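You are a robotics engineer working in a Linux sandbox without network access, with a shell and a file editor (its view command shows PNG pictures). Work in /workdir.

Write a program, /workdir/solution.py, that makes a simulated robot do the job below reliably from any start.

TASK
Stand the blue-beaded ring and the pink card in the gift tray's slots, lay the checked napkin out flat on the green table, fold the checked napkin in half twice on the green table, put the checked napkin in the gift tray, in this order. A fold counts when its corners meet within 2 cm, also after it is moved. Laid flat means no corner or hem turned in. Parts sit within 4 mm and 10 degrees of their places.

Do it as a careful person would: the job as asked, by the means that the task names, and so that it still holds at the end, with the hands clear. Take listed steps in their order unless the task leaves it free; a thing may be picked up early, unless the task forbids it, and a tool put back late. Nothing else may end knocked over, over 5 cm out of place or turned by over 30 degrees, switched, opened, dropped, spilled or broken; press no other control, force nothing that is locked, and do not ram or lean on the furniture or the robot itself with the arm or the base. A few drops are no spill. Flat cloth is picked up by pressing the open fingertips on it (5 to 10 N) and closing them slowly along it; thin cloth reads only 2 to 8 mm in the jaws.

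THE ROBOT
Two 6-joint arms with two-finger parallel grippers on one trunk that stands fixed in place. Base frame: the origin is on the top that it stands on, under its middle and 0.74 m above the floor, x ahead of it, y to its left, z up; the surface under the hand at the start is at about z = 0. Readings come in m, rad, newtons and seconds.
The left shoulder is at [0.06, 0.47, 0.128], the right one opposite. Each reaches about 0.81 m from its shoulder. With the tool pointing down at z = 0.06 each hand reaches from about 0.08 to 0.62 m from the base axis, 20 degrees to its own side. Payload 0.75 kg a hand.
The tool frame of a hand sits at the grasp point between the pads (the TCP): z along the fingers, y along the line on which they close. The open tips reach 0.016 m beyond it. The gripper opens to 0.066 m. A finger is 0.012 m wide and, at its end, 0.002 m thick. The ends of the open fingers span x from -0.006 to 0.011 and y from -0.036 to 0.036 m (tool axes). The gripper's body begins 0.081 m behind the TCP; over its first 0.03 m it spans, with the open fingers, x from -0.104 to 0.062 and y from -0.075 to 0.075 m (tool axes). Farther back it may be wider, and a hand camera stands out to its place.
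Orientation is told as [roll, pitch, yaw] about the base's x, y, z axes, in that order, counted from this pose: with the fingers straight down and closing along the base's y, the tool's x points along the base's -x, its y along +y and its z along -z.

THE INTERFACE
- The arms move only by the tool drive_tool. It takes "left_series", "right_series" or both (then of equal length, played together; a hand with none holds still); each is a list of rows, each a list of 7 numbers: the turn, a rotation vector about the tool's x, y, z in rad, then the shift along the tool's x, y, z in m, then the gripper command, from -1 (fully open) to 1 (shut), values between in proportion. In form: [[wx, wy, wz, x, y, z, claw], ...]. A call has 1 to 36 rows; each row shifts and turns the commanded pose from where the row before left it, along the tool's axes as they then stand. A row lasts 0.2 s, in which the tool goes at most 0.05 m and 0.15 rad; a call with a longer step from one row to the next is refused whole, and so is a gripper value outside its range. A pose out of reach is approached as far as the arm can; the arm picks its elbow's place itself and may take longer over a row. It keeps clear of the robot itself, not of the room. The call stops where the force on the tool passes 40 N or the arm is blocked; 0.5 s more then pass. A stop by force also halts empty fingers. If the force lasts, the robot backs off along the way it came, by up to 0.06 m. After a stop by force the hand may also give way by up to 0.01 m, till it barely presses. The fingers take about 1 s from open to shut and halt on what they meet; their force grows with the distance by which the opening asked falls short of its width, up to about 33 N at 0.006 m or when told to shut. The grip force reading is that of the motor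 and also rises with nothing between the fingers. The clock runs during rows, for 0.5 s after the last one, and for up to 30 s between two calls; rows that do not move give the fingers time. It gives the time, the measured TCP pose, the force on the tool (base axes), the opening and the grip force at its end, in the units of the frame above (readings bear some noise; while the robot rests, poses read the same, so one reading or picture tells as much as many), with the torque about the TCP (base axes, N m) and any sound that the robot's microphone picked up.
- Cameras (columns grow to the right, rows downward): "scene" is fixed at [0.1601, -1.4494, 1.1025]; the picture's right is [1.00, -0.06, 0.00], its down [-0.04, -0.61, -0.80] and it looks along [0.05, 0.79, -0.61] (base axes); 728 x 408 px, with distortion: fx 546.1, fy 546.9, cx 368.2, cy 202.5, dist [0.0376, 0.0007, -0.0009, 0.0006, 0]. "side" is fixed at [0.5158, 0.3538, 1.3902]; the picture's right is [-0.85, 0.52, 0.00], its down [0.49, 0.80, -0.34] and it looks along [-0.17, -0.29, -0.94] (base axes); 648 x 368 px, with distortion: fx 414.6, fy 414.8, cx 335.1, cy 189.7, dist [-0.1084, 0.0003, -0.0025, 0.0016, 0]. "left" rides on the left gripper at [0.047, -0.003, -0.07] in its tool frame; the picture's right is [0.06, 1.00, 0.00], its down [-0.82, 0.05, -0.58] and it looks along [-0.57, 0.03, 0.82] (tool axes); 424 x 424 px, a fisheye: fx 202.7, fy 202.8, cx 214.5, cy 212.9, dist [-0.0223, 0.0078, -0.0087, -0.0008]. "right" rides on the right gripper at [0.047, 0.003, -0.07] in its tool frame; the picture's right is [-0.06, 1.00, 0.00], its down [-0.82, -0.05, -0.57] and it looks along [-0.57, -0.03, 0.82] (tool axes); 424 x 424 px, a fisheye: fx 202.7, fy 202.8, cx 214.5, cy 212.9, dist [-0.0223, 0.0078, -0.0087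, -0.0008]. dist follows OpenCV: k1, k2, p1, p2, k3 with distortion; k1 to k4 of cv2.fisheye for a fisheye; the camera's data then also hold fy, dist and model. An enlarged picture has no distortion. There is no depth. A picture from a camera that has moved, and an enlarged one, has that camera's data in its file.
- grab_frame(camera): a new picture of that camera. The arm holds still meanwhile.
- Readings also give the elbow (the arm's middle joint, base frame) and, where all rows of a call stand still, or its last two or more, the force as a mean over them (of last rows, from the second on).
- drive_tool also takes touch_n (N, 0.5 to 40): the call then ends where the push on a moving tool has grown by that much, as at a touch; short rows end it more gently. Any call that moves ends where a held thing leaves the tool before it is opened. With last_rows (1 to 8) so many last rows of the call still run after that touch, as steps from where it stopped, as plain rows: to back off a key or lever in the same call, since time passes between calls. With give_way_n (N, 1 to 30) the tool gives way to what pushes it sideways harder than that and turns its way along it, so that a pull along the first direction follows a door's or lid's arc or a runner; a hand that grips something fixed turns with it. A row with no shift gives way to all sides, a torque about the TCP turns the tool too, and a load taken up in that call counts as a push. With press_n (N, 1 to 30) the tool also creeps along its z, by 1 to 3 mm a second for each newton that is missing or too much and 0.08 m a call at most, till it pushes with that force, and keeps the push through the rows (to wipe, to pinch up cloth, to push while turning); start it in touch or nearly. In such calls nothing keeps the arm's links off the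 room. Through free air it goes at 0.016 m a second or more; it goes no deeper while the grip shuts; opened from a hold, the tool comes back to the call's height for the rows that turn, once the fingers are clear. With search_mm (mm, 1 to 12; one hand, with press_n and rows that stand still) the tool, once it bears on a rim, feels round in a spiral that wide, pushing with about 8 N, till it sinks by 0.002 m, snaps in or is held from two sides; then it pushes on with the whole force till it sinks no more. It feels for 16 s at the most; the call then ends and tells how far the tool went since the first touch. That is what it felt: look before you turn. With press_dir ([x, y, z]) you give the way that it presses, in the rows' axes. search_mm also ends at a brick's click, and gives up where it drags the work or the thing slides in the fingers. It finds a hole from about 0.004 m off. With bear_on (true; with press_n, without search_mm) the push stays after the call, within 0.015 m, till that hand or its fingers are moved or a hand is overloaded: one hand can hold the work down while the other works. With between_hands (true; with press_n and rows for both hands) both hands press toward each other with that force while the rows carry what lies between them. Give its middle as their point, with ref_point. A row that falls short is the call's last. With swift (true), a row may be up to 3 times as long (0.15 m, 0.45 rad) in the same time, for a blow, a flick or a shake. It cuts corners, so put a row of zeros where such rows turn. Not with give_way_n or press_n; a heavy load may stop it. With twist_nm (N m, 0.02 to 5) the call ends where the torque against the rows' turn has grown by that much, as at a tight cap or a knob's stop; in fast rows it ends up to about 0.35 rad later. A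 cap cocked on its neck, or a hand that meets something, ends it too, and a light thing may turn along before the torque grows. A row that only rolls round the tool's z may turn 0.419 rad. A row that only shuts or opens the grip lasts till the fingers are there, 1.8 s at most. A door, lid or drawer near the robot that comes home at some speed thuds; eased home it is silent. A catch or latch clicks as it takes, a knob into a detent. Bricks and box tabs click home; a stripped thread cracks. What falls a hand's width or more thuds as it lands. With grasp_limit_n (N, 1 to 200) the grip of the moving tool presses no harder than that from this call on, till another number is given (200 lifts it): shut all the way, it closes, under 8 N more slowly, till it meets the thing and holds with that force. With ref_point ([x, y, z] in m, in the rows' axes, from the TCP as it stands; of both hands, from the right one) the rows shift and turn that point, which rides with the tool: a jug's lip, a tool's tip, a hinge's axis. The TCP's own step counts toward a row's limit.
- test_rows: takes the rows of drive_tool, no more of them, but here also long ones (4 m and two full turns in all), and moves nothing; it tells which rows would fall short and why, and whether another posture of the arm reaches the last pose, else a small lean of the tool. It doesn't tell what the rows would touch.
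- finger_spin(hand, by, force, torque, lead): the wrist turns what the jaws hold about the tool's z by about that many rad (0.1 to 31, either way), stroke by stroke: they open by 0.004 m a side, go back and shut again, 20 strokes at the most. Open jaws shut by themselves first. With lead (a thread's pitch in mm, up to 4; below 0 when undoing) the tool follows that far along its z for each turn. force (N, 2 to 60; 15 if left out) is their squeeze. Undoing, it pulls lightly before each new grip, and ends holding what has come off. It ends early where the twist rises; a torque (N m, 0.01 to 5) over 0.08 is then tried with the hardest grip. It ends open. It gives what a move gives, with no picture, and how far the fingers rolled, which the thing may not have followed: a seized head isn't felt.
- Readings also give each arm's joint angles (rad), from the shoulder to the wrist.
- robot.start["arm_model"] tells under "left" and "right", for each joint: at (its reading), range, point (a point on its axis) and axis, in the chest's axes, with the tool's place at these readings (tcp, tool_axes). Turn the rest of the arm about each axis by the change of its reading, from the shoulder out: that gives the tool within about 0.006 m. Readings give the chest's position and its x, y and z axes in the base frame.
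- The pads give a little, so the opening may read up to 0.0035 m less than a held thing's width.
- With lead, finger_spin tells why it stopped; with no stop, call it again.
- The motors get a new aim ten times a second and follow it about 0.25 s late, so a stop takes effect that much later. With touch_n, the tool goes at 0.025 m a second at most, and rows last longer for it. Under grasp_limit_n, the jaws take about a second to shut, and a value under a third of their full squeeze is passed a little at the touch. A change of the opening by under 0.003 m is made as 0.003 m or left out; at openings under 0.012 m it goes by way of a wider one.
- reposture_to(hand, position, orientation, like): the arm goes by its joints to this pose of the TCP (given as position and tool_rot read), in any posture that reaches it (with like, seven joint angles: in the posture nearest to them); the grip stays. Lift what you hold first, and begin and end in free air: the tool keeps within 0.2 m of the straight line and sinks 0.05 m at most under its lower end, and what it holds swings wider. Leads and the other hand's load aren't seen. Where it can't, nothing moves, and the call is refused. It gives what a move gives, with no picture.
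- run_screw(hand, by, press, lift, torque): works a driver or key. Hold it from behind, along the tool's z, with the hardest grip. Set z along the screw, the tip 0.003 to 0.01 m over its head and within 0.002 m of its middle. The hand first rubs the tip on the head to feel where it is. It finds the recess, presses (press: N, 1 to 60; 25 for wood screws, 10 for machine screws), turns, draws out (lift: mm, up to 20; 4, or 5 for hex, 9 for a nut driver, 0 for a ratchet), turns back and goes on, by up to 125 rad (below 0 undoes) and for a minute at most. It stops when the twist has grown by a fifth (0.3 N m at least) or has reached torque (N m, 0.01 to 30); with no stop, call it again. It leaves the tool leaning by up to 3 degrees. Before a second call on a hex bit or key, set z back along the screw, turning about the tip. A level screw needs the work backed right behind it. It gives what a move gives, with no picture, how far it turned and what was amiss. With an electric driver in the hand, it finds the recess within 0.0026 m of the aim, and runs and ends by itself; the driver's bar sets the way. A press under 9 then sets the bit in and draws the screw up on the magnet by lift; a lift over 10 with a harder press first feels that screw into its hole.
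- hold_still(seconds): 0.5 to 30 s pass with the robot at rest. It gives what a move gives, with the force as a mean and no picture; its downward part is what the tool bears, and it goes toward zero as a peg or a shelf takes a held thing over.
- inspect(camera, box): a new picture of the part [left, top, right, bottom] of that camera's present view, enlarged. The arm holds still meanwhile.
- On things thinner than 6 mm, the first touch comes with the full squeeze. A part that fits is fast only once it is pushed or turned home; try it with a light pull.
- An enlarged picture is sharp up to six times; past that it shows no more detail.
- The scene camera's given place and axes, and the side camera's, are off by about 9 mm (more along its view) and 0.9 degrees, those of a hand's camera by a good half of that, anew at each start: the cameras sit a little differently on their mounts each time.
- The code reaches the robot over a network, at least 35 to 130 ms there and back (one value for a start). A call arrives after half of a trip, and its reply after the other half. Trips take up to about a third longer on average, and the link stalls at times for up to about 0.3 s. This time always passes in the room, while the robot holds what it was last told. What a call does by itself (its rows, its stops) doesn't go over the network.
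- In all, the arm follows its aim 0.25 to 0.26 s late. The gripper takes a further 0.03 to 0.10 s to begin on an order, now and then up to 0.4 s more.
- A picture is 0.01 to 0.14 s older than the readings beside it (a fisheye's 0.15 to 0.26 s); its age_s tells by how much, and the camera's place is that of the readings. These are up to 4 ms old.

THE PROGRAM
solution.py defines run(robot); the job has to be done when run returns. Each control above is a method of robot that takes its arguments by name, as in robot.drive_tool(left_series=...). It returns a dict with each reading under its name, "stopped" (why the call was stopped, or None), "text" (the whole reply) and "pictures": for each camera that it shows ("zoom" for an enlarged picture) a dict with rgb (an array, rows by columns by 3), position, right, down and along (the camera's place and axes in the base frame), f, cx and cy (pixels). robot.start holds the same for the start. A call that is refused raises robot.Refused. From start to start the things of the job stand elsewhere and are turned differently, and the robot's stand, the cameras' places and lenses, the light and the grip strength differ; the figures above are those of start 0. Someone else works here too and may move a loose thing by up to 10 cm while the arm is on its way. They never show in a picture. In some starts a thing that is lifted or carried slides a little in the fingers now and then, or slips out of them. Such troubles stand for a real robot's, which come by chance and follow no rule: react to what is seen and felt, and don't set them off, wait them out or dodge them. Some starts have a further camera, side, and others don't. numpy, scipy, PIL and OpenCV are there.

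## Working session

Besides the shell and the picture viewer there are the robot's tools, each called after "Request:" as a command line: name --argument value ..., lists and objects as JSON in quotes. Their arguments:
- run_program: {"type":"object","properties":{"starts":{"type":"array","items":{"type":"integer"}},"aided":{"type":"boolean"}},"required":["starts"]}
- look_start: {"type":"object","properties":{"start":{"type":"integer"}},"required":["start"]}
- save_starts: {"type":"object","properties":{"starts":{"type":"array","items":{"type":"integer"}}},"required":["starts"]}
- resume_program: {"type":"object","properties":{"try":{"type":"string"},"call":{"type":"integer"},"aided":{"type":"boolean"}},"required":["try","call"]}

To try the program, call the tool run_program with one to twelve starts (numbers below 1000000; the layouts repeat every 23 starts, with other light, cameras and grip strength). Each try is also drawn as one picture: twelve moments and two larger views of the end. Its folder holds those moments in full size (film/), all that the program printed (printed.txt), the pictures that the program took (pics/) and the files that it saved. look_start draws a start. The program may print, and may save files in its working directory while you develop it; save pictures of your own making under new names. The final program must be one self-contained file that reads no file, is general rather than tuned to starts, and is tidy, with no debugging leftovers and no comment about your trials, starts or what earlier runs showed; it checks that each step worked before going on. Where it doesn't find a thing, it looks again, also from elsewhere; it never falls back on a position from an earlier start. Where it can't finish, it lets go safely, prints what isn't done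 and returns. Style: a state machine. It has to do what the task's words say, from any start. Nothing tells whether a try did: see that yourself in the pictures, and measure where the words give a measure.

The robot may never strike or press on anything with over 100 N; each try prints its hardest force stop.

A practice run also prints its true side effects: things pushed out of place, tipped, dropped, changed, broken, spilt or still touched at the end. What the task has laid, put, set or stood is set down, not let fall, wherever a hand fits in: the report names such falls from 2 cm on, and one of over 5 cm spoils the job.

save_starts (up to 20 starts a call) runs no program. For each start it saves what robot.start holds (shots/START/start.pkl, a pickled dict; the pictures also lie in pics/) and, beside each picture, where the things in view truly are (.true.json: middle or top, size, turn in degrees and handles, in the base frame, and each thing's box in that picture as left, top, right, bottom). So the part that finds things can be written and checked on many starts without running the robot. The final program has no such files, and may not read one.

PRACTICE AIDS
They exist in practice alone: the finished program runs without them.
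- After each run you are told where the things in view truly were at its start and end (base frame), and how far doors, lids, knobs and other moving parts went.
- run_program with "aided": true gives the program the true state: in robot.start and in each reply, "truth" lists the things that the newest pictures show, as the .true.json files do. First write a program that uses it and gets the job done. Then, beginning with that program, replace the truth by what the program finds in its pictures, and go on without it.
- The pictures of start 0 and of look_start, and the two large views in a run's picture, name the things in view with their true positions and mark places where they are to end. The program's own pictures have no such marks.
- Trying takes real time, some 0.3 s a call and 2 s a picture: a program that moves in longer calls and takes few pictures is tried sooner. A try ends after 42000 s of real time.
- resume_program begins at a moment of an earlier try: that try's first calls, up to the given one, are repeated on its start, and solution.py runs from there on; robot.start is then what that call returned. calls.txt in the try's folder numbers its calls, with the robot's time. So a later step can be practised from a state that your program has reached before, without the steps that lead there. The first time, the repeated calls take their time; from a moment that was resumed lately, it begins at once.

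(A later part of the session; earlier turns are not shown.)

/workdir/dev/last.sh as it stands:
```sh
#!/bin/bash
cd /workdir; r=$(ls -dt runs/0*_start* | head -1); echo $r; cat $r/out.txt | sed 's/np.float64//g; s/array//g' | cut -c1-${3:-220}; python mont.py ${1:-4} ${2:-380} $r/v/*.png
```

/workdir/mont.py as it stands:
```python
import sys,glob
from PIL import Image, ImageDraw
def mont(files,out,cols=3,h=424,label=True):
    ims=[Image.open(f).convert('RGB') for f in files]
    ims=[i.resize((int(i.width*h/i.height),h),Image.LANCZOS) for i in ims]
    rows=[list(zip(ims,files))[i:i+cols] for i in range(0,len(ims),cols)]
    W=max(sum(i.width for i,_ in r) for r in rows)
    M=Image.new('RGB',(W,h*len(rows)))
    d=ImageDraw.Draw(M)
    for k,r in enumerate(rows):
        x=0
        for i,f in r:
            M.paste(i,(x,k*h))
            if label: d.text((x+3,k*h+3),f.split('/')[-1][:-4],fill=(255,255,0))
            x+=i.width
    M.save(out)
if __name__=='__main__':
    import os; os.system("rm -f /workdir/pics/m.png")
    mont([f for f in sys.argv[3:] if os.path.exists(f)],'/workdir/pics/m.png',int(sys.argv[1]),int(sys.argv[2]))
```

Request:
run_program --starts '[0,2,5,8,11,14,18,20,3,19,7,13]' --aided true

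```text
start 0: the program ran to its end; ended at 157 s after 74 calls; force stops 0; side effects: none; picture: runs/026_start0/film.png
truly, at the start (base frame, m): blue-beaded ring middle [0.344, 0.049, 0.038], turned 157.0 degrees; pink card middle [0.259, 0.402, 0.038], turned -91.0 degrees; checked napkin middle [0.381, 0.286, 0.021], its own corners [[0.273, 0.307, 0.006], [0.342, 0.221, 0.001], [0.334, 0.231, 0.017], [0.461, 0.41, 0.001]], 25% lying open; green table top [0.33, -0.045, 0.0], turned -90.0 degrees; gift tray top [0.305, -0.38, 0.005], turned -90.0 degrees; ring block middle [0.322, 0.143, 0.015], turned -116.0 degrees; card stand middle [0.26, 0.402, 0.013], turned -91.0 degrees; gift tray middle [0.33, -0.38, 0.016], turned -90.0 degrees
truly, at the end (base frame, m): blue-beaded ring middle [0.199, -0.138, 0.018], turned 115.0 degrees; pink card middle [0.259, 0.402, 0.038], turned -91.0 degrees; checked napkin middle [0.381, 0.286, 0.021], its own corners [[0.273, 0.307, 0.006], [0.342, 0.221, 0.001], [0.334, 0.231, 0.017], [0.461, 0.41, 0.001]], 25% lying open; green table top [0.33, -0.045, 0.0], turned -90.0 degrees; gift tray top [0.305, -0.38, 0.005], turned -90.0 degrees; gift tray middle [0.33, -0.38, 0.016], turned -90.0 degrees; card stand middle [0.26, 0.402, 0.013], turned -91.0 degrees; ring block middle [0.322, 0.143, 0.015], turned -116.0 degrees; fretwork pane middle [0.142, -0.75, 0.053], turned 0.0 degrees

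start 2: the program ran to its end; ended at 200 s after 125 calls; force stops 0; side effects: none; picture: runs/026_start2/film.png
truly, at the start (base frame, m): blue-beaded ring middle [0.136, 0.321, 0.038], turned 77.0 degrees; pink card middle [0.299, 0.45, 0.038], turned -67.0 degrees; checked napkin middle [0.389, 0.274, 0.025], its own corners [[0.283, 0.302, 0.005], [0.357, 0.209, 0.001], [0.349, 0.209, 0.018], [0.477, 0.369, 0.001]], 22% lying open; green table top [0.33, 0.005, 0.0], turned -90.0 degrees; gift tray top [0.305, -0.33, 0.005], turned -90.0 degrees; gift tray middle [0.33, -0.33, 0.016], turned -90.0 degrees; card stand middle [0.3, 0.45, 0.013], turned -67.0 degrees; ring block middle [0.21, 0.275, 0.015], turned -90.0 degrees; fretwork pane middle [0.142, -0.7, 0.053], turned 0.0 degrees; fretwork pane middle [0.142, -0.75, 0.053], turned 0.0 degrees; pink votive middle [0.28, -0.85, 0.03], turned -90.0 degrees; pane block middle [0.142, -0.775, 0.013], turned -90.0 degrees; fretwork pane middle [0.142, -0.8, 0.053], turned 0.0 degrees
truly, at the end (base frame, m): blue-beaded ring middle [0.452, -0.271, 0.051], turned -90.0 degrees; pink card middle [0.451, -0.392, 0.043], turned 89.0 degrees; checked napkin middle [0.389, 0.274, 0.025], its own corners [[0.283, 0.302, 0.005], [0.357, 0.209, 0.001], [0.349, 0.209, 0.018], [0.477, 0.369, 0.001]], 22% lying open; green table top [0.33, 0.005, 0.0], turned -90.0 degrees; gift tray top [0.304, -0.331, 0.005], turned -90.0 degrees; card stand middle [0.304, 0.444, 0.013], turned 110.0 degrees; gift tray middle [0.329, -0.331, 0.016], turned -90.0 degrees; ring block middle [0.21, 0.275, 0.015], turned -90.0 degrees; fretwork pane middle [0.142, -0.7, 0.053], turned 0.0 degrees; fretwork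 pane middle [0.142, -0.75, 0.053], turned 0.0 degrees

start 5: the program ran to its end; ended at 184 s after 127 calls; force stops 0; side effects: none; picture: runs/026_start5/film.png
truly, at the start (base frame, m): blue-beaded ring middle [0.07, 0.119, 0.038], turned 49.0 degrees; pink card middle [0.17, 0.267, 0.038], turned -89.0 degrees; checked napkin middle [0.372, 0.411, 0.024], its own corners [[0.279, 0.392, 0.015], [0.359, 0.33, 0.001], [0.353, 0.35, 0.013], [0.389, 0.557, 0.005]], 21% lying open; green table top [0.33, 0.005, 0.0], turned -90.0 degrees; gift tray top [0.305, -0.33, 0.005], turned -90.0 degrees; card stand middle [0.171, 0.267, 0.013], turned -89.0 degrees; ring block middle [0.047, 0.214, 0.015], turned -52.0 degrees; gift tray middle [0.33, -0.33, 0.016], turned -90.0 degrees
truly, at the end (base frame, m): blue-beaded ring middle [0.452, -0.267, 0.051], turned 91.0 degrees; pink card middle [0.454, -0.387, 0.043], turned -89.0 degrees; checked napkin middle [0.372, 0.411, 0.024], its own corners [[0.279, 0.392, 0.015], [0.359, 0.33, 0.001], [0.353, 0.35, 0.013], [0.389, 0.557, 0.005]], 21% lying open; green table top [0.33, 0.005, 0.0], turned -90.0 degrees; gift tray top [0.306, -0.328, 0.005], turned -89.0 degrees; gift tray middle [0.331, -0.328, 0.016], turned -89.0 degrees; card stand middle [0.175, 0.268, 0.013], turned -90.0 degrees; fretwork pane middle [0.142, -0.7, 0.053], turned 0.0 degrees; fretwork pane middle [0.142, -0.75, 0.053], turned 0.0 degrees; ring block middle [0.047, 0.214, 0.015], turned -52.0 degrees

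start 8: the program ran to its end; ended at 58 s after 35 calls; force stops 0; side effects: none; picture: runs/026_start8/film.png
truly, at the start (base frame, m): blue-beaded ring middle [0.132, 0.288, 0.038], turned -132.0 degrees; pink card middle [0.243, 0.39, 0.038], turned -93.0 degrees; checked napkin middle [0.349, 0.3, 0.021], its own corners [[0.257, 0.347, 0.001], [0.293, 0.229, 0.001], [0.301, 0.239, 0.002], [0.465, 0.389, 0.003]], 23% lying open; green table top [0.33, 0.005, 0.0], turned -90.0 degrees; gift tray top [0.305, -0.33, 0.005], turned -90.0 degrees; card stand middle [0.244, 0.39, 0.013], turned -93.0 degrees; ring block middle [0.21, 0.275, 0.015], turned -90.0 degrees; gift tray middle [0.33, -0.33, 0.016], turned -90.0 degrees
truly, at the end (base frame, m): blue-beaded ring middle [0.168, 0.207, 0.024], turned -104.0 degrees; pink card middle [0.243, 0.39, 0.038], turned -93.0 degrees; checked napkin middle [0.349, 0.3, 0.021], its own corners [[0.257, 0.347, 0.001], [0.293, 0.229, 0.001], [0.301, 0.239, 0.002], [0.465, 0.389, 0.003]], 23% lying open; gift tray top [0.305, -0.33, 0.005], turned -90.0 degrees; ring block middle [0.211, 0.276, 0.015], turned -90.0 degrees; card stand middle [0.244, 0.39, 0.013], turned -93.0 degrees; gift tray middle [0.33, -0.33, 0.016], turned -90.0 degrees; fretwork pane middle [0.142, -0.7, 0.053], turned 0.0 degrees; fretwork pane middle [0.142, -0.75, 0.053], turned 0.0 degrees

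start 11: the program ran to its end; ended at 208 s after 131 calls; force stops 0; side effects: none; picture: runs/026_start11/film.png
truly, at the start (base frame, m): blue-beaded ring middle [0.014, 0.226, 0.038], turned 5.0 degrees; pink card middle [0.165, 0.298, 0.038], turned -79.0 degrees; checked napkin middle [0.397, 0.376, 0.025], its own corners [[0.309, 0.441, 0.011], [0.313, 0.323, 0.001], [0.364, 0.337, 0.031], [0.504, 0.446, 0.001]], 21% lying open; green table top [0.33, 0.005, 0.0], turned -90.0 degrees; gift tray top [0.305, -0.33, 0.005], turned -90.0 degrees; gift tray middle [0.33, -0.33, 0.016], turned -90.0 degrees; card stand middle [0.166, 0.298, 0.013], turned -79.0 degrees; fretwork pane middle [0.142, -0.7, 0.053], turned 0.0 degrees; fretwork pane middle [0.142, -0.75, 0.053], turned 0.0 degrees; ring block middle [0.077, 0.227, 0.015], turned -97.0 degrees; pink votive middle [0.28, -0.85, 0.03], turned -90.0 degrees; pane block middle [0.142, -0.775, 0.013], turned -90.0 degrees; fretwork pane middle [0.142, -0.8, 0.053], turned 0.0 degrees
truly, at the end (base frame, m): blue-beaded ring middle [0.453, -0.269, 0.051], turned 90.0 degrees; pink card middle [0.452, -0.388, 0.043], turned 90.0 degrees; checked napkin middle [0.397, 0.376, 0.025], its own corners [[0.309, 0.441, 0.011], [0.313, 0.323, 0.001], [0.364, 0.337, 0.031], [0.504, 0.446, 0.001]], 21% lying open; green table top [0.33, 0.005, 0.0], turned -90.0 degrees; gift tray top [0.305, -0.329, 0.005], turned -90.0 degrees; gift tray middle [0.33, -0.329, 0.016], turned -90.0 degrees; card stand middle [0.171, 0.298, 0.013], turned -80.0 degrees; fretwork pane middle [0.142, -0.7, 0.053], turned 0.0 degrees; ring block middle [0.077, 0.227, 0.015], turned -97.0 degrees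; fretwork pane middle [0.142, -0.75, 0.053], turned 0.0 degrees

start 14: the program ran to its end; ended at 208 s after 127 calls; force stops 0; side effects: none; picture: runs/026_start14/film.png
truly, at the start (base frame, m): blue-beaded ring middle [0.122, 0.279, 0.038], turned -109.0 degrees; pink card middle [0.303, 0.461, 0.038], turned -98.0 degrees; checked napkin middle [0.377, 0.292, 0.024], its own corners [[0.292, 0.347, 0.001], [0.303, 0.234, 0.001], [0.319, 0.251, 0.008], [0.514, 0.358, 0.006]], 21% lying open; green table top [0.33, 0.005, 0.0], turned -90.0 degrees; gift tray top [0.305, -0.33, 0.005], turned -90.0 degrees; gift tray middle [0.33, -0.33, 0.016], turned -90.0 degrees; card stand middle [0.304, 0.461, 0.013], turned -98.0 degrees; ring block middle [0.21, 0.275, 0.015], turned -90.0 degrees; fretwork pane middle [0.142, -0.7, 0.053], turned 0.0 degrees; fretwork pane middle [0.142, -0.75, 0.053], turned 0.0 degrees; pink votive middle [0.28, -0.85, 0.03], turned -90.0 degrees; pane block middle [0.142, -0.775, 0.013], turned -90.0 degrees; fretwork pane middle [0.142, -0.8, 0.053], turned 0.0 degrees
truly, at the end (base frame, m): blue-beaded ring middle [0.452, -0.27, 0.051], turned 90.0 degrees; pink card middle [0.452, -0.391, 0.043], turned -90.0 degrees; checked napkin middle [0.377, 0.292, 0.024], its own corners [[0.292, 0.347, 0.001], [0.303, 0.234, 0.001], [0.319, 0.251, 0.008], [0.514, 0.358, 0.006]], 21% lying open; green table top [0.33, 0.005, 0.0], turned -90.0 degrees; gift tray top [0.305, -0.33, 0.005], turned -90.0 degrees; card stand middle [0.302, 0.458, 0.013], turned -90.0 degrees; gift tray middle [0.33, -0.33, 0.016], turned -90.0 degrees; ring block middle [0.21, 0.275, 0.015], turned -90.0 degrees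; fretwork pane middle [0.142, -0.7, 0.053], turned 0.0 degrees; fretwork pane middle [0.142, -0.75, 0.053], turned 0.0 degrees

start 18: the program ran to its end; ended at 61 s after 34 calls; force stops 0; side effects: none; picture: runs/026_start18/film.png
truly, at the start (base frame, m): blue-beaded ring middle [0.115, 0.335, 0.038], turned -174.0 degrees; pink card middle [0.235, 0.383, 0.038], turned -79.0 degrees; checked napkin middle [0.355, 0.204, 0.019], its own corners [[0.243, 0.252, 0.004], [0.309, 0.145, 0.001], [0.301, 0.096, 0.001], [0.473, 0.299, 0.005]], 29% lying open; green table top [0.33, -0.045, 0.0], turned -90.0 degrees; gift tray top [0.305, -0.38, 0.005], turned -90.0 degrees; card stand middle [0.236, 0.384, 0.013], turned -79.0 degrees; ring block middle [0.21, 0.225, 0.015], turned -90.0 degrees; gift tray middle [0.33, -0.38, 0.016], turned -90.0 degrees
truly, at the end (base frame, m): blue-beaded ring middle [0.115, 0.335, 0.038], turned -174.0 degrees; pink card middle [0.235, 0.383, 0.038], turned -79.0 degrees; checked napkin middle [0.355, 0.204, 0.019], its own corners [[0.243, 0.252, 0.004], [0.309, 0.145, 0.001], [0.301, 0.096, 0.001], [0.473, 0.299, 0.005]], 29% lying open; green table top [0.33, -0.045, 0.0], turned -90.0 degrees; gift tray top [0.305, -0.38, 0.005], turned -90.0 degrees; card stand middle [0.236, 0.384, 0.013], turned -79.0 degrees; ring block middle [0.21, 0.225, 0.015], turned -90.0 degrees; gift tray middle [0.33, -0.38, 0.016], turned -90.0 degrees; fretwork pane middle [0.142, -0.75, 0.053], turned 0.0 degrees

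start 20: the program ran to its end; ended at 101 s after 71 calls; force stops 0; side effects: none; picture: runs/026_start20/film.png
truly, at the start (base frame, m): blue-beaded ring middle [0.265, 0.112, 0.038], turned -115.0 degrees; pink card middle [0.185, 0.388, 0.038], turned -125.0 degrees; checked napkin middle [0.418, 0.386, 0.022], its own corners [[0.31, 0.443, 0.001], [0.369, 0.322, 0.001], [0.394, 0.283, 0.025], [0.525, 0.456, 0.001]], 26% lying open; green table top [0.33, 0.005, 0.0], turned -90.0 degrees; gift tray top [0.305, -0.33, 0.005], turned -90.0 degrees; gift tray middle [0.33, -0.33, 0.016], turned -90.0 degrees; ring block middle [0.258, 0.202, 0.015], turned -109.0 degrees; card stand middle [0.186, 0.387, 0.013], turned -125.0 degrees; fretwork pane middle [0.142, -0.7, 0.053], turned 0.0 degrees; fretwork pane middle [0.142, -0.75, 0.053], turned 0.0 degrees; pink votive middle [0.28, -0.85, 0.03], turned -90.0 degrees; pane block middle [0.142, -0.775, 0.013], turned -90.0 degrees; fretwork pane middle [0.142, -0.8, 0.053], turned 0.0 degrees
truly, at the end (base frame, m): blue-beaded ring middle [0.452, -0.269, 0.051], turned -90.0 degrees; pink card middle [0.185, 0.388, 0.038], turned -125.0 degrees; checked napkin middle [0.418, 0.386, 0.022], its own corners [[0.31, 0.443, 0.001], [0.369, 0.322, 0.001], [0.394, 0.283, 0.025], [0.525, 0.456, 0.001]], 26% lying open; green table top [0.33, 0.005, 0.0], turned -90.0 degrees; gift tray top [0.305, -0.329, 0.005], turned -90.0 degrees; card stand middle [0.186, 0.387, 0.013], turned -125.0 degrees; ring block middle [0.258, 0.202, 0.015], turned -109.0 degrees; gift tray middle [0.33, -0.329, 0.016], turned -90.0 degrees; fretwork pane middle [0.142, -0.7, 0.053], turned 0.0 degrees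; fretwork pane middle [0.142, -0.75, 0.053], turned 0.0 degrees

start 3: the program ran to its end; ended at 104 s after 71 calls; force stops 0; side effects: none; picture: runs/026_start3/film.png
truly, at the start (base frame, m): blue-beaded ring middle [0.13, 0.253, 0.038], turned 119.0 degrees; pink card middle [0.211, 0.435, 0.038], turned -80.0 degrees; checked napkin middle [0.406, 0.308, 0.025], its own corners [[0.299, 0.316, 0.018], [0.372, 0.226, 0.001], [0.402, 0.239, 0.015], [0.446, 0.439, 0.005]], 20% lying open; green table top [0.33, 0.005, 0.0], turned -90.0 degrees; gift tray top [0.305, -0.33, 0.005], turned -90.0 degrees; gift tray middle [0.33, -0.33, 0.016], turned -90.0 degrees; ring block middle [0.21, 0.275, 0.015], turned -90.0 degrees; card stand middle [0.212, 0.435, 0.013], turned -80.0 degrees; fretwork pane middle [0.142, -0.7, 0.053], turned 0.0 degrees; fretwork pane middle [0.142, -0.75, 0.053], turned 0.0 degrees; pink votive middle [0.28, -0.85, 0.03], turned -90.0 degrees; pane block middle [0.142, -0.775, 0.013], turned -90.0 degrees; fretwork pane middle [0.142, -0.8, 0.053], turned 0.0 degrees
truly, at the end (base frame, m): blue-beaded ring middle [0.453, -0.27, 0.051], turned 89.0 degrees; pink card middle [0.211, 0.435, 0.038], turned -80.0 degrees; checked napkin middle [0.406, 0.308, 0.025], its own corners [[0.299, 0.316, 0.018], [0.372, 0.226, 0.001], [0.402, 0.239, 0.015], [0.446, 0.439, 0.005]], 20% lying open; green table top [0.33, 0.005, 0.0], turned -90.0 degrees; gift tray top [0.305, -0.33, 0.005], turned -90.0 degrees; card stand middle [0.212, 0.435, 0.013], turned -80.0 degrees; ring block middle [0.21, 0.275, 0.015], turned -90.0 degrees; gift tray middle [0.33, -0.33, 0.016], turned -90.0 degrees; fretwork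 pane middle [0.142, -0.7, 0.053], turned 0.0 degrees; fretwork pane middle [0.142, -0.75, 0.053], turned 0.0 degrees

start 19: the program ran to its end; ended at 131 s after 93 calls; force stops 0; side effects: gift card is still touched; picture: runs/026_start19/film.png
truly, at the start (base frame, m): blue-beaded ring middle [0.257, 0.087, 0.038], turned -21.0 degrees; pink card middle [0.216, 0.324, 0.038], turned -57.0 degrees; checked napkin middle [0.4, 0.391, 0.023], its own corners [[0.292, 0.426, 0.012], [0.349, 0.319, 0.001], [0.36, 0.377, 0.057], [0.497, 0.496, 0.001]], 22% lying open; green table top [0.33, 0.005, 0.0], turned -90.0 degrees; gift tray top [0.305, -0.33, 0.005], turned -90.0 degrees; ring block middle [0.322, 0.155, 0.015], turned -90.0 degrees; card stand middle [0.217, 0.325, 0.013], turned -57.0 degrees; gift tray middle [0.33, -0.33, 0.016], turned -90.0 degrees
truly, at the end (base frame, m): blue-beaded ring middle [0.452, -0.268, 0.051], turned -90.0 degrees; pink card middle [0.257, -0.005, 0.038], turned -89.0 degrees; checked napkin middle [0.4, 0.391, 0.023], its own corners [[0.292, 0.426, 0.012], [0.349, 0.319, 0.001], [0.36, 0.377, 0.057], [0.497, 0.496, 0.001]], 22% lying open; green table top [0.33, 0.005, 0.0], turned -90.0 degrees; gift tray top [0.305, -0.328, 0.005], turned -90.0 degrees; card stand middle [0.258, -0.005, 0.013], turned -89.0 degrees; ring block middle [0.322, 0.155, 0.015], turned -90.0 degrees; gift tray middle [0.33, -0.328, 0.016], turned -90.0 degrees

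start 7: the program ran to its end; ended at 183 s after 126 calls; force stops 0; side effects: none; picture: runs/026_start7/film.png
truly, at the start (base frame, m): blue-beaded ring middle [0.242, 0.183, 0.038], turned -169.0 degrees; pink card middle [0.23, 0.407, 0.038], turned -85.0 degrees; checked napkin middle [0.437, 0.374, 0.023], its own corners [[0.34, 0.39, 0.002], [0.407, 0.3, 0.001], [0.397, 0.301, 0.001], [0.528, 0.487, 0.002]], 21% lying open; green table top [0.33, 0.005, 0.0], turned -90.0 degrees; gift tray top [0.305, -0.33, 0.005], turned -90.0 degrees; ring block middle [0.21, 0.275, 0.015], turned -90.0 degrees; card stand middle [0.231, 0.407, 0.013], turned -85.0 degrees; gift tray middle [0.33, -0.33, 0.016], turned -90.0 degrees
truly, at the end (base frame, m): blue-beaded ring middle [0.453, -0.271, 0.056], turned 89.0 degrees; pink card middle [0.452, -0.391, 0.043], turned -90.0 degrees; checked napkin middle [0.437, 0.374, 0.023], its own corners [[0.34, 0.39, 0.002], [0.407, 0.3, 0.001], [0.397, 0.301, 0.001], [0.528, 0.487, 0.002]], 21% lying open; green table top [0.33, 0.005, 0.0], turned -90.0 degrees; gift tray top [0.305, -0.33, 0.005], turned -90.0 degrees; card stand middle [0.225, 0.41, 0.013], turned -85.0 degrees; gift tray middle [0.33, -0.33, 0.016], turned -90.0 degrees; ring block middle [0.208, 0.276, 0.015], turned -86.0 degrees; fretwork pane middle [0.142, -0.7, 0.053], turned 0.0 degrees; fretwork pane middle [0.142, -0.75, 0.053], turned 0.0 degrees

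start 13: the program ran to its end; ended at 185 s after 121 calls; force stops 0; side effects: none; picture: runs/026_start13/film.png
truly, at the start (base frame, m): blue-beaded ring middle [0.105, 0.123, 0.038], turned 71.0 degrees; pink card middle [0.221, 0.31, 0.038], turned -123.0 degrees; checked napkin middle [0.398, 0.346, 0.023], its own corners [[0.303, 0.371, 0.016], [0.363, 0.281, 0.001], [0.351, 0.29, 0.002], [0.479, 0.46, 0.001]], 21% lying open; green table top [0.33, 0.005, 0.0], turned -90.0 degrees; gift tray top [0.305, -0.33, 0.005], turned -90.0 degrees; card stand middle [0.222, 0.31, 0.013], turned -123.0 degrees; ring block middle [0.087, 0.204, 0.015], turned -108.0 degrees; gift tray middle [0.33, -0.33, 0.016], turned -90.0 degrees
truly, at the end (base frame, m): blue-beaded ring middle [0.455, -0.267, 0.051], turned 90.0 degrees; pink card middle [0.455, -0.387, 0.043], turned -90.0 degrees; checked napkin middle [0.398, 0.346, 0.023], its own corners [[0.303, 0.371, 0.016], [0.363, 0.281, 0.001], [0.351, 0.29, 0.002], [0.479, 0.46, 0.001]], 21% lying open; green table top [0.33, 0.005, 0.0], turned -90.0 degrees; gift tray top [0.307, -0.327, 0.005], turned -90.0 degrees; gift tray middle [0.332, -0.327, 0.016], turned -90.0 degrees; card stand middle [0.223, 0.309, 0.013], turned -125.0 degrees; fretwork pane middle [0.142, -0.7, 0.053], turned 0.0 degrees; ring block middle [0.087, 0.204, 0.015], turned -108.0 degrees; fretwork pane middle [0.142, -0.75, 0.053], turned 0.0 degrees
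```

```bash
cd /workdir; for s in 0 8 18 20 3 19; do echo == $s; grep -v "found\|CHECK" runs/026_start$s/out.txt | tail -4 | cut -c1-210; done; echo == 7;  grep -v "found\|CHECK" runs/026_start7/out.txt | cut -c1-130 | sed -n 2,50p
```

```text
== 0
 43 fit l ring [-0.3 -1.5 -0.2] [-1.1  0.4 -0. ] q0.83 m0.13 | ring [257 -51  47] y135 t1
 47 down [262.1 -56.7  -2.9] [  0.4  -0.4 134.9]
 51 fit r ring [0. 0. 0.] [0. 0. 0.] q0.00 m9.00 | ring [ 199 -138   18] y115 t67
FAIL Trouble('the ring is nowhere to be seen') find:63<take:134<slot_in:246<run:9
== 8
 32 gripped 0.0563 lean 17
 33 fit l ring [ 0.3  0.1 -0.1] [ 0.6 -0.1 -0.1] q0.88 m0.14 | ring [133 288  38] y-132 t1
   !! 34 ['stopped in row 9 (left hand): the held thing left the tool; the commanded pose is now the measured one']
FAIL Stopped('stopped in row 9 (left hand): the held thing left the tool; the commanded pose is now the measured one') play:109<run:128<carry:173<bring:214<run:7
== 18
 30 fit l ring [ 1.  -0.1  3.3] [-0.   0.  -4.9] q0.85 m0.11 | ring [115 335  38] y-174 t0
 32 fit l ring [ 0.5 -0.7  0.8] [-0.  0. -0.] q0.80 m0.13 | ring [115 335  38] y-174 t0
   !! 33 ["left hand out of reach, approached as far as the arm can: row 2 (row 2: the arm would meet the robot's body; short by 0.004 m and 0.0 rad)"]
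FAIL Stopped('a row fell short') play:109<run:128<follow:132<move:135<take:123<bring:213<run:7
== 20
 67 fit l full stand [-0.3  7.5  1.3] [-0.  -0.  -0.3] q0.99 m0.12 | full stand [186 387  13] y-125 t0
 69 fit l full stand [-0.2 -0.4 -0.2] [-0.  -0.  -0.1] q1.00 m0.11 | full stand [186 387  13] y-125 t0
   !! 70 ["left hand out of reach, approached as far as the arm can: row 1 (row 1: the arm would meet the robot's body; short by 0.004 m and 0.0 rad)"]
FAIL Stopped('a row fell short') play:109<run:128<follow:132<move:135<take:123<bring:213<run:12
== 3
 65 fit r ring [-0.4 -0.   0.1] [ 0.2 -0.4 -0.8] q1.00 m0.11 | ring [ 453 -270   51] y89 t0
 67 fit l full stand [ 4.4 -1.6  1. ] [0.  0.  0.3] q1.00 m0.09 | full stand [212 435  13] y-80 t0
 69 fit l full stand [-0.1  0.3  0.2] [0.  0.  0.3] q1.00 m0.08 | full stand [212 435  13] y-80 t0
   !! 70 ["left hand out of reach, approached as far as the arm can: row 4 (row 4: the arm would meet the robot's body; short by 0.007 m and 0.0 rad)"]
== 19
 91 at [-0.6 -0.  -0.4] [-0.   0.1 -0. ]
 92 gripped 0.0003 lean 5
 93 fit r card [-0.1  0.2 -0.9] [ 0.  -0.  -0.2] q1.00 m0.06 | card [257  -5  38] y-89 t0
FAIL Trouble('no free way to carry it') plan_carry:162<carry:173<slot_in:248<run:14
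== 7
 28 fit l ring [ 2.2 -2.1  1.4] [ 0.  -0.   0.9] q0.94 m0.08 | ring [242 183  38] y-169 t0
 30 fit l ring [ 0.6 -1.4 -0.9] [0. 0. 0.] q0.92 m0.10 | ring [242 183  38] y-169 t0
 31 at [ 0.5  0.9 -0.3] [ 0.   0.1 -0. ]
 32 gripped 0.0561 lean 0
 33 fit l ring [ 0.4  1.8 -0.4] [ 0.2 -0.6 -0.3] q0.88 m0.20 | ring [242 185  38] y-169 t0
 35 fit l ring [ 0.4 -0.9 -0.3] [-0.6 -0.4  0.1] q0.86 m0.17 | ring [255  -5  47] y135 t1
 39 down [256.8 -10.8  -1.4] [  0.1  -0.1 -44.6]
 43 fit r ring [-2.5  3.7  0.4] [ 0.   0.  -0.2] q0.95 m0.09 | ring [256  -6  38] y135 t0
 45 fit r ring [ 0.6 -0.4 -0.3] [0.  0.  0.1] q0.96 m0.14 | ring [256  -6  38] y135 t0
 46 at [ 0.7 -1.3  1.4] [ 0.  -0.2  0.1]
 47 gripped 0.0554 lean 4
 48 fit r ring [-2.  -0.3 -0.9] [-1.3  1.8 -0.1] q0.93 m0.19 | ring [256  -5  38] y135 t1
 50 fit r ring [ 1.2 -0.5  0.3] [-0.5  0.1  0.1] q0.91 m0.13 | ring [ 452 -242   83] y90 t2
 51 fit r slot [-0.5  0.3  0.2] [ 0.   0.  -0.1] q0.57 m0.04 | ring [ 452 -242   83] y90 t2
 53 hover [35.1  1.8 34.7] [-0.2  7.   0.2] [1. 0. 3.] | ring [ 454 -271   79] y90 t5
 55 dip [32.   1.4 25. ] [ 0.2  7.3 -0. ] [ 1.  2. 11.] | ring [ 454 -270   69] y89 t3
 57 slid [38.9  0.  21.1] [-0.   7.1  0.1] [ 8.  4. -0.] | ring [ 453 -277   65] y90 t3
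 59 right [41.1 -0.1 20.7] [ 0.1  0.3 -0. ] [-7. -4. -1.] | ring [ 452 -274   60] y89 t4
 61 low [38.3  0.2 18.4] [ 0.4 -0.2  0.3] [-3. -1.  6.] | ring [ 452 -272   58] y90 t8
 63 home [37.3  0.5 17.8] [0.6 0.  0. ] [2. 3. 9.] | ring [ 452 -271   57] y89 t9
 66 fit r ring [ 8.6 -0.3  8. ] [ -0.6 -10.1  -0.4] q0.88 m0.13 | ring [ 453 -271   56] y89 t11
 68 fit l full stand [-1.6 -3.4  3.8] [ 0.   0.  -0.2] q1.00 m0.12 | full stand [231 407  13] y-85 t0
 70 fit l full stand [-0.3 -0.4 -1. ] [0.  0.  0.1] q1.00 m0.15 | full stand [231 407  13] y-85 t0
 71 at [ 0.   0.3 -0.8] [ 0.   0.2 -0.2]
 72 gripped 0.0297 lean 0
 73 fit l full stand [-1.  -0.5 -2.1] [-0.   0.   0.2] q0.86 m0.10 | full stand [230 407  13] y-85 t0
 75 fit l full stand [-0.4  0.2  0.1] [0.8 1.  0.1] q0.98 m0.10 | full stand [253  -3  24] y-90 t1
 78 down [255.9  -9.5  -1.3] [ 0.3  0.1 90.1]
 82 fit r card [4.3 0.1 0.2] [-0. -0.  0.] q1.00 m0.10 | card [253  -6  38] y-90 t3
 84 fit r card [-1.2  0.1 -0.1] [ 0.  -0.  -0.1] q1.00 m0.13 | card [253  -6  38] y-90 t3
 85 at [ 0.5  1.4 -2.3] [ 0.  -0.3 -0. ]
 86 gripped 0.0003 lean 4
 87 fit r card [-0.2  2.3 -0.9] [ 0.  -0.  -0.2] q1.00 m0.03 | card [252  -6  38] y-90 t0
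 90 fit r slot [-1.4  0.7 -1.2] [ 0.  -0.  -0.2] q0.94 m0.05 | card [ 452 -363   77] y-90 t0
 92 hover [34.  -0.8 32.3] [-0.1  6.9 -0.1] [1. 1. 3.] | card [ 453 -393   68] y-90 t7
 94 dip [34.3 -0.2 18.8] [ 0.1  7.  -0.3] [-0. -0.  2.] | card [ 452 -393   55] y-91 t7
 96 slid [40.2  0.4 18.8] [0.3 7.  0.1] [-6. -5. -1.] | card [ 452 -387   55] y-90 t7
 98 right [41.4 -0.2 20.7] [0.1 0.2 0.3] [ 8.  2. -1.] | card [ 453 -390   53] y-90 t0
 100 low [40.4  0.6 15.5] [ 0.2 -0.4  0.2] [2. 2. 4.] | card [ 452 -391   47] y-90 t0
 104 home [40.5  0.1 12. ] [ 0.3 -0.5  0.2] [ 2.  3. 10.] | card [ 453 -391   43] y-90 t1
 108 fit r view [0. 0. 0.] [0. 0. 0.] q0.00 m0.05 | card [ 452 -391   43] y-90 t0
 110 fit r view [0. 0. 0.] [0. 0. 0.] q0.00 m0.05 | card [ 452 -391   43] y-90 t0
 112 fit l stand [-3.4 -0.7 -1. ] [-0.   0.   0.3] q1.00 m0.10 | stand [252  -6  13] y-90 t0
 114 fit l stand [-0.   0.1 -0.6] [-0.   0.   0.1] q1.00 m0.11 | stand [252  -6  13] y-90 t0
 115 at [ 0.7 -2.3  0.6] [-0.1  0.1  0.2]
 116 gripped 0.03 lean 4
 117 fit l stand [-0.2  1.8 -0.2] [ 0.   0.  -0.3] q1.00 m0.14 | stand [250  -6  13] y-90 t0
 119 fit l stand [-0.1 -0.7 -0.3] [-1.9  0.4 -0.2] q0.86 m0.06 | stand [224 409  21] y-85 t1
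 123 down [235.7 406.2   0.4] [-0.6 -0.1 94.9]
```

```bash
cd /workdir; python - <<'E'
import pickle,numpy as np
np.set_printoptions(precision=1,suppress=True,linewidth=200,sign=' ',floatmode='fixed')
rec=pickle.load(open(f'runs/025_start6/rec.pkl','rb'))
R=[r for r in rec if r[0]=='right'][:19]; c0=R[0][4]+R[0][5]; 
for r in R:
    c=r[4]+r[5]; print('%-10s %5.1f'%(r[1],r[3]),'cmd',((c-c0)*1e3)[[0,1,2,4,5]],'q',((r[7]-c0)*1e3)[[0,1,2,4,5]])
E
python mont.py 4 330 runs/026_start0/film/0[5-8]*.png runs/026_start8/film/{08,09,10,11}*.png
```

```text
travel       4.9 cmd [ 0.0  0.0  0.0  0.0  0.0] q [ 5.3 32.2  8.8 -2.0  4.0]
move0.02     6.1 cmd [ 35.7  71.8 -94.3  49.5  39.1] q [ 32.2  73.5 -82.2  51.4  39.7]
move0.002    7.2 cmd [ 39.5  34.4 -78.8  49.6  42.9] q [ 36.3  73.0 -81.2  55.2  39.9]
move0.002    8.2 cmd [ 43.5  32.0 -78.0  51.2  46.8] q [ 40.2  72.3 -77.2  54.3  40.8]
move0.001    9.2 cmd [ 41.8  45.8 -94.2  54.6  44.6] q [ 40.8  71.6 -76.9  54.1  41.7]
move0.001   10.7 cmd [ 43.5  30.5 -76.9  45.6  46.9] q [ 41.5  71.7 -74.3  46.2  42.1]
move0.005   11.9 cmd [  33.1   79.8 -104.9   47.7   33.1] q [ 34.9  82.6 -90.2  45.5  35.0]
move0.005   14.0 cmd [ 39.5  29.7 -68.2  37.8  42.0] q [ 36.0  73.1 -69.3  43.2  36.6]
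move0.002   14.8 cmd [ 44.7  34.4 -84.8  48.1  48.1] q [ 40.3  72.2 -68.5  46.2  42.8]
move0.001   15.8 cmd [ 43.2  26.8 -67.8  40.8  46.0] q [ 41.5  65.1 -64.6  42.2  44.0]
move0.01    16.8 cmd [ 61.0   6.0 -50.4  50.1  64.4] q [ 57.5  46.8 -51.0  46.9  59.9]
move0.003   17.9 cmd [ 48.9  45.6 -69.7  51.4  48.9] q [ 52.0  50.0 -61.3  54.0  54.4]
move0.001   18.9 cmd [ 48.6  48.4 -75.0  53.8  48.5] q [ 52.2  54.0 -66.6  55.3  54.6]
hold        20.5 cmd [ 48.6  48.4 -75.0  53.8  48.5] q [ 51.8  55.0 -68.8  56.5  54.2]
hold        22.1 cmd [ 48.6  48.4 -75.0  53.8  48.5] q [ 51.1  54.7 -69.2  57.3  53.5]
down        23.1 cmd [ 48.6  49.2 -60.8  44.8  48.5] q [ 50.7  55.9 -61.2  47.1  53.1]
down        24.1 cmd [ 48.6  50.0 -58.6  41.8  48.5] q [ 50.7  55.2 -53.9  41.4  53.2]
down        25.1 cmd [ 48.6  50.8 -56.3  38.7  48.5] q [ 50.5  55.3 -53.1  40.5  53.0]
down        26.1 cmd [ 48.6  51.6 -54.1  35.7  48.6] q [ 50.2  56.2 -51.3  37.0  52.6]
```

View /workdir/pics/m.png

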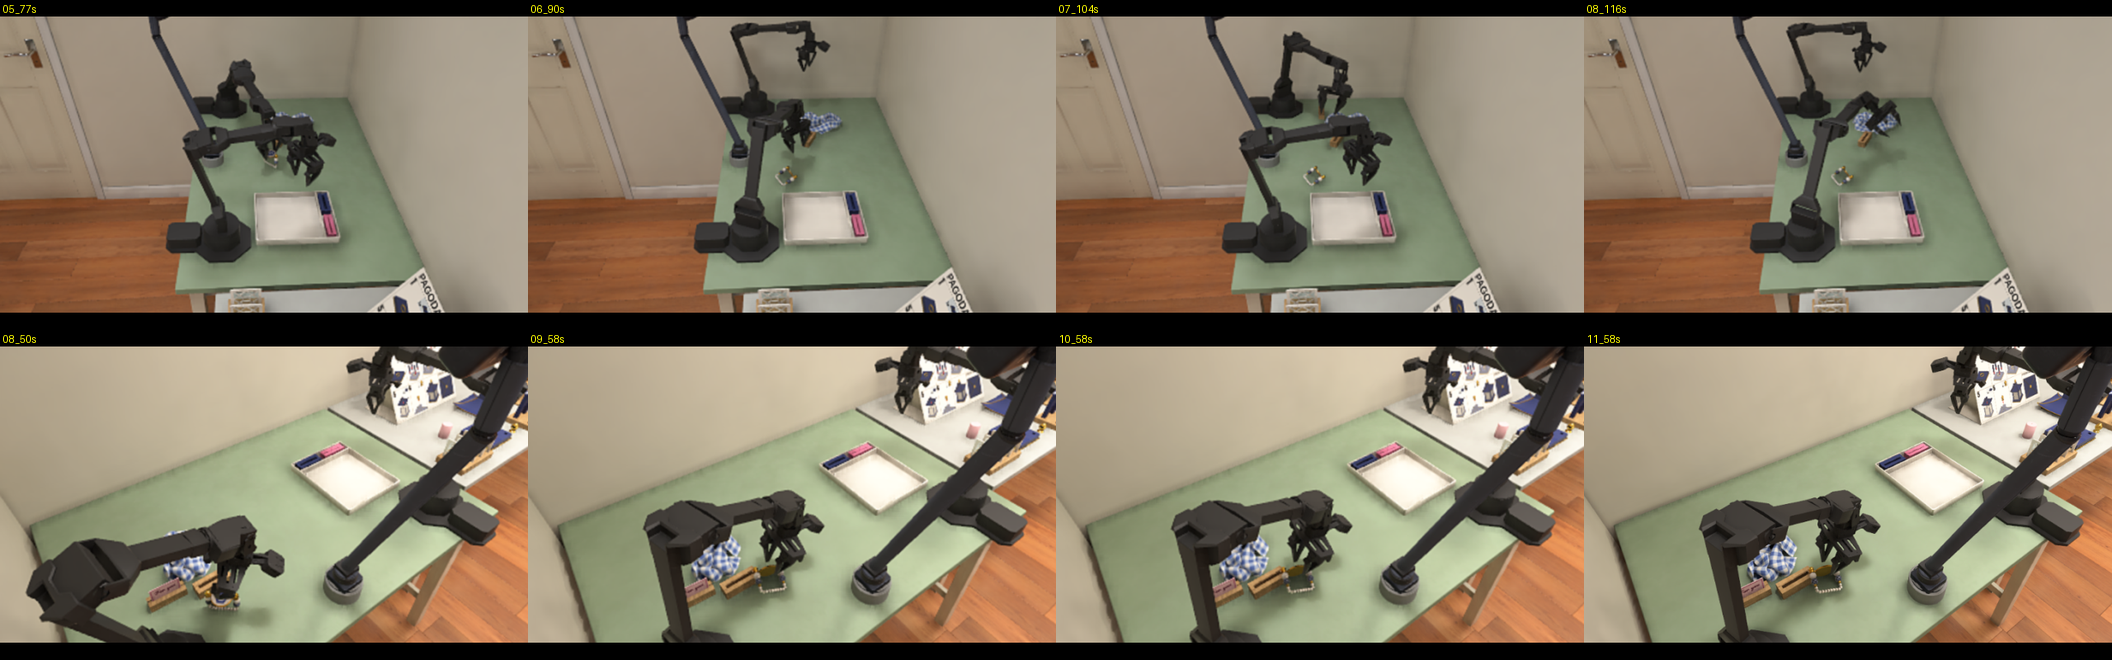

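```bash
cd /workdir; for s in 2 5 11 14 13 19 20 3; do echo == $s; grep -A2 "gripped" runs/026_start$s/out.txt | grep "fit" | grep -v slot | awk 'NR%2==0 || 1' | cut -c1-75 | sed 's/ q.*//; s/ fit//' | tr -s ' ' | tr '\n' ';'; echo; done; echo; for s in 2 5 11 14 13 19 20 3; do grep " dip\| home" runs/026_start$s/out.txt | sed 's/\] \[[^]]*\] \[/] F[/' | tr -s ' '| cut -c1-80 | tr '\n' ';'; echo; done; sed -n 45,53p runs/026_start0/calls.txt | cut -c1-200; cat runs/026_start0/printed.txt | head
```

```text
== 2
 33 l ring [ 0.1 -0.6 0.1] [-0.3 0.3 0.2]; 35 l ring [1. 0.2 0.8] [-0.5 -1.9 0.4]; 47 r ring [ 0. -0.3 -0.4] [ 0.2 0. -0.1]; 49 r ring [0.3 0.6 0.8] [ 0.8 -0.8 0.1]; 73 l full stand [ 0.2 -1.5 0. ] [0. 0. 0.2]; 76 l full stand [-1.2 0.4 -0.6] [ 1.1 0.7 -0.3]; 88 r card [ 0.1 -3.2 -0.7] [ 0. -0. 0.3]; 116 l stand [-0.2 0. 0.1] [-0. -0. -0.]; 119 l stand [ 0.5 -0.5 0.3] [-1.1 -1.1 -0.1];
== 5
 35 l ring [-0.7 0.7 0.1] [ 0. 0.5 -0. ]; 37 l ring [ 0.4 -2.3 0.3] [-1.2 -0. -0. ]; 49 r ring [ 1.2 0.9 -1. ] [ 0.8 -1. 0.2]; 51 r ring [-2.1 -2.3 1.1] [-1.3 1.3 -0.2]; 74 l full stand [-1. -1. -1.2] [0. 0. 0.1]; 76 l full stand [-0.2 -0.1 -0.4] [0.1 0.9 0.2]; 89 r card [0. 2.3 0.3] [ 0. -0. 0.2]; 118 l stand [-0.2 0.8 0. ] [-0. 0. 0.3]; 120 l stand [-0.1 0. -0.2] [-0.1 0.5 -0. ];
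== 11
 43 l ring [0.3 0.3 0.1] [ 0.5 -0.5 0. ]; 45 l ring [-1.2 -0.2 -0.5] [-0.1 1. -0. ]; 57 r ring [-0.4 -1.1 -0.2] [ 0.4 -0. 0. ]; 59 r ring [0.4 0.9 0.2] [ 0.2 -0.3 0.2]; 82 l full stand [ 0.2 -0.7 -0.6] [-0. 0. 0.4]; 84 l full stand [ 10.5 1.3 -15.9] [ 0.3 0.5 -0.3]; 95 r card [-0.6 -1. -1.3] [ 0. -0. -0.4]; 122 l stand [ 0.1 -1.4 -0.1] [0. 0. 0.3]; 124 l stand [-0.1 -0.1 -0.2] [0.2 0.4 0.1];
== 14
 35 l ring [1.7 0.9 1. ] [ 0.4 -2.1 0.4]; 37 l ring [-1.3 -1.6 0.1] [-1.1 1.3 -0.2]; 49 r ring [-1.2 -0.8 -0.6] [0.5 1. 0.1]; 51 r ring [0.1 0.1 0.2] [-0.1 -0.3 0.1]; 75 l full stand [ 0.1 -0.8 -0.7] [ 0. 0. -0.1]; 78 l full stand [ 0.1 1.8 -0.3] [0.8 0.7 0.2]; 90 r card [-0.7 -0.2 -0.5] [ 0. -0. -0.1]; 118 l stand [ 0.2 1.3 -0.1] [ 0. 0. -0.3]; 121 l stand [ 0.1 -2. -0.4] [-0.5 0.8 -0. ];
== 13
 33 l ring [-0.7 0. -0.1] [ 1.2 0.3 -0.4]; 35 l ring [ 0. -1.8 0.2] [ 0.3 0.5 -0.1]; 46 r ring [-0. -0.2 -0.1] [-0.9 -0.2 0. ]; 48 r ring [ 0.9 0.7 -1.5] [ 0.6 -0.8 1.9]; 71 l full stand [ 0. 0.1 -0.4] [0. 0. 0.2]; 73 l full stand [-0.1 0. -3.2] [0.3 0.2 0.5]; 85 r card [-0.4 0.1 -0.5] [ 0. -0. -0.1]; 113 l stand [-0.5 -2. 1.7] [0. 0. 0.]; 115 l stand [-1. 2.1 -0.5] [-0.3 0.4 -0.2];
== 19
 40 l ring [-0.5 0.6 -0.3] [ 0.3 0.1 -0.1]; 42 l ring [-0.2 -0.7 0.3] [-0. 0.2 -0.1]; 54 r ring [ 0.2 -0.8 -0.6] [-1.2 -0.4 -0.1]; 56 r ring [-2.4 -0. 0.4] [0.1 0.3 0.1]; 80 l full stand [-1.2 -1.6 -2. ] [0. 0. 0.2]; 82 l full stand [-1. 1.3 -4.2] [ 0.4 -0.2 0.1]; 93 r card [-0.1 0.2 -0.9] [ 0. -0. -0.2];
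== 20
 33 l ring [ 0.6 -0.2 0.4] [ 0.7 -0.8 0. ]; 35 l ring [-0.7 -0.2 0. ] [-0.1 0.6 -0. ]; 47 r ring [ 1.2 0.2 -0.4] [-1.5 -1. 0.2]; 49 r ring [-0.1 -1.1 -0. ] [ 0.1 -0.3 0. ];
== 3
 33 l ring [-1.4 -1. -0.7] [-0.6 1.2 -0.3]; 35 l ring [0.8 1.6 0.7] [ 0.2 -0.5 0.1]; 47 r ring [-0.1 -1.7 0.1] [-1.1 -0.1 -0.1]; 49 r ring [ 0.5 1.8 -0.4] [ 1.1 -1.3 -0.1];

 54 dip [33.9 -0.1 20.9] F[1. 1. 2.] | ring [ 453 -271 64] y-90 t8; 63 home [39. -0.8 12.7] F[-0. -0. 5.] | ring [ 452 -270 51] y-90 t1; 94 dip [34.8 0.5 19.1] F[ 1. -1. 4.] | card [ 452 -390 55] y90 t7; 103 home [40.3 -0.8 11.2] F[ 2. -2. 9.] | card [ 451 -391 43] y89 t0;
 56 dip [33.8 -0.9 20. ] F[2. 2. 3.] | ring [ 453 -269 63] y90 t7; 64 home [40. 0.6 12.2] F[1. 3. 7.] | ring [ 452 -268 51] y91 t0; 96 dip [35.1 0.6 21.3] F[0. 1. 4.] | card [ 454 -387 57] y-90 t6; 105 home [39.1 1. 12.5] F[2. 2. 8.] | card [ 454 -387 43] y-89 t1;
 64 dip [34. -0.4 20.4] F[0. 2. 2.] | ring [ 452 -269 64] y90 t7; 72 home [39.8 0.5 12.2] F[-2. 0. 4.] | ring [ 452 -268 51] y90 t0; 101 dip [33.5 0.9 21. ] F[-2. -2. 5.] | card [ 454 -387 55] y90 t7; 109 home [38.7 0.3 13.5] F[-1. -2. 7.] | card [ 454 -388 43] y90 t0;
 56 dip [34.2 0.2 21.6] F[1. 1. 3.] | ring [ 453 -270 64] y89 t6; 65 home [40.2 -0.2 13.7] F[ 2. -1. 7.] | ring [ 453 -271 52] y89 t1; 97 dip [35.1 0.7 22.4] F[ 1. 2. 10.] | card [ 451 -392 55] y-90 t6; 105 home [40.2 0.5 15.4] F[ 4. 3. 11.] | card [ 452 -391 43] y-90 t0;
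 53 dip [35.8 1. 20.6] F[ 1. -0. 2.] | ring [ 454 -266 62] y90 t7; 61 home [39.3 0.1 14. ] F[ 2. 3. 14.] | ring [ 454 -267 51] y90 t0; 92 dip [34.5 0.1 20.3] F[ 2. 3. 12.] | card [ 455 -388 54] y-90 t8; 100 home [40.2 1. 14.1] F[-4. 0. 4.] | card [ 455 -387 43] y-90 t1;
 61 dip [35. -0. 21.] F[ 1. -0. 2.] | ring [ 452 -268 64] y-90 t7; 70 home [40.2 1. 13.2] F[2. 2. 3.] | ring [ 452 -268 52] y-90 t0;
 54 dip [36.3 -0.4 20.8] F[2. 1. 3.] | ring [ 452 -268 64] y-90 t8; 62 home [39.6 0.4 11.6] F[4. 2. 8.] | ring [ 452 -269 51] y-90 t0;
 54 dip [35.4 0.4 21.2] F[ 1. -0. 3.] | ring [ 452 -268 65] y90 t8; 62 home [39.5 0.3 12.7] F[-0. 1. 3.] | ring [ 452 -269 52] y90 t2;
45 79.9 s drive_tool
46 80.9 s drive_tool
47 81.8 s drive_tool
48 83.4 s drive_tool
49 85.0 s drive_tool
50 89.8 s drive_tool
51 89.9 s inspect
52 90.7 s drive_tool
53 94.2 s drive_tool
```

```bash
cd /workdir; python mont.py 5 380 runs/026_start2/v/*view* runs/026_start2/v/0{88,9?}_*right.png runs/026_start7/v/*view* runs/026_start7/v/087* runs/026_start7/v/090* runs/026_start7/v/066* runs/026_start11/v/084*
```

```text
(no output)
```

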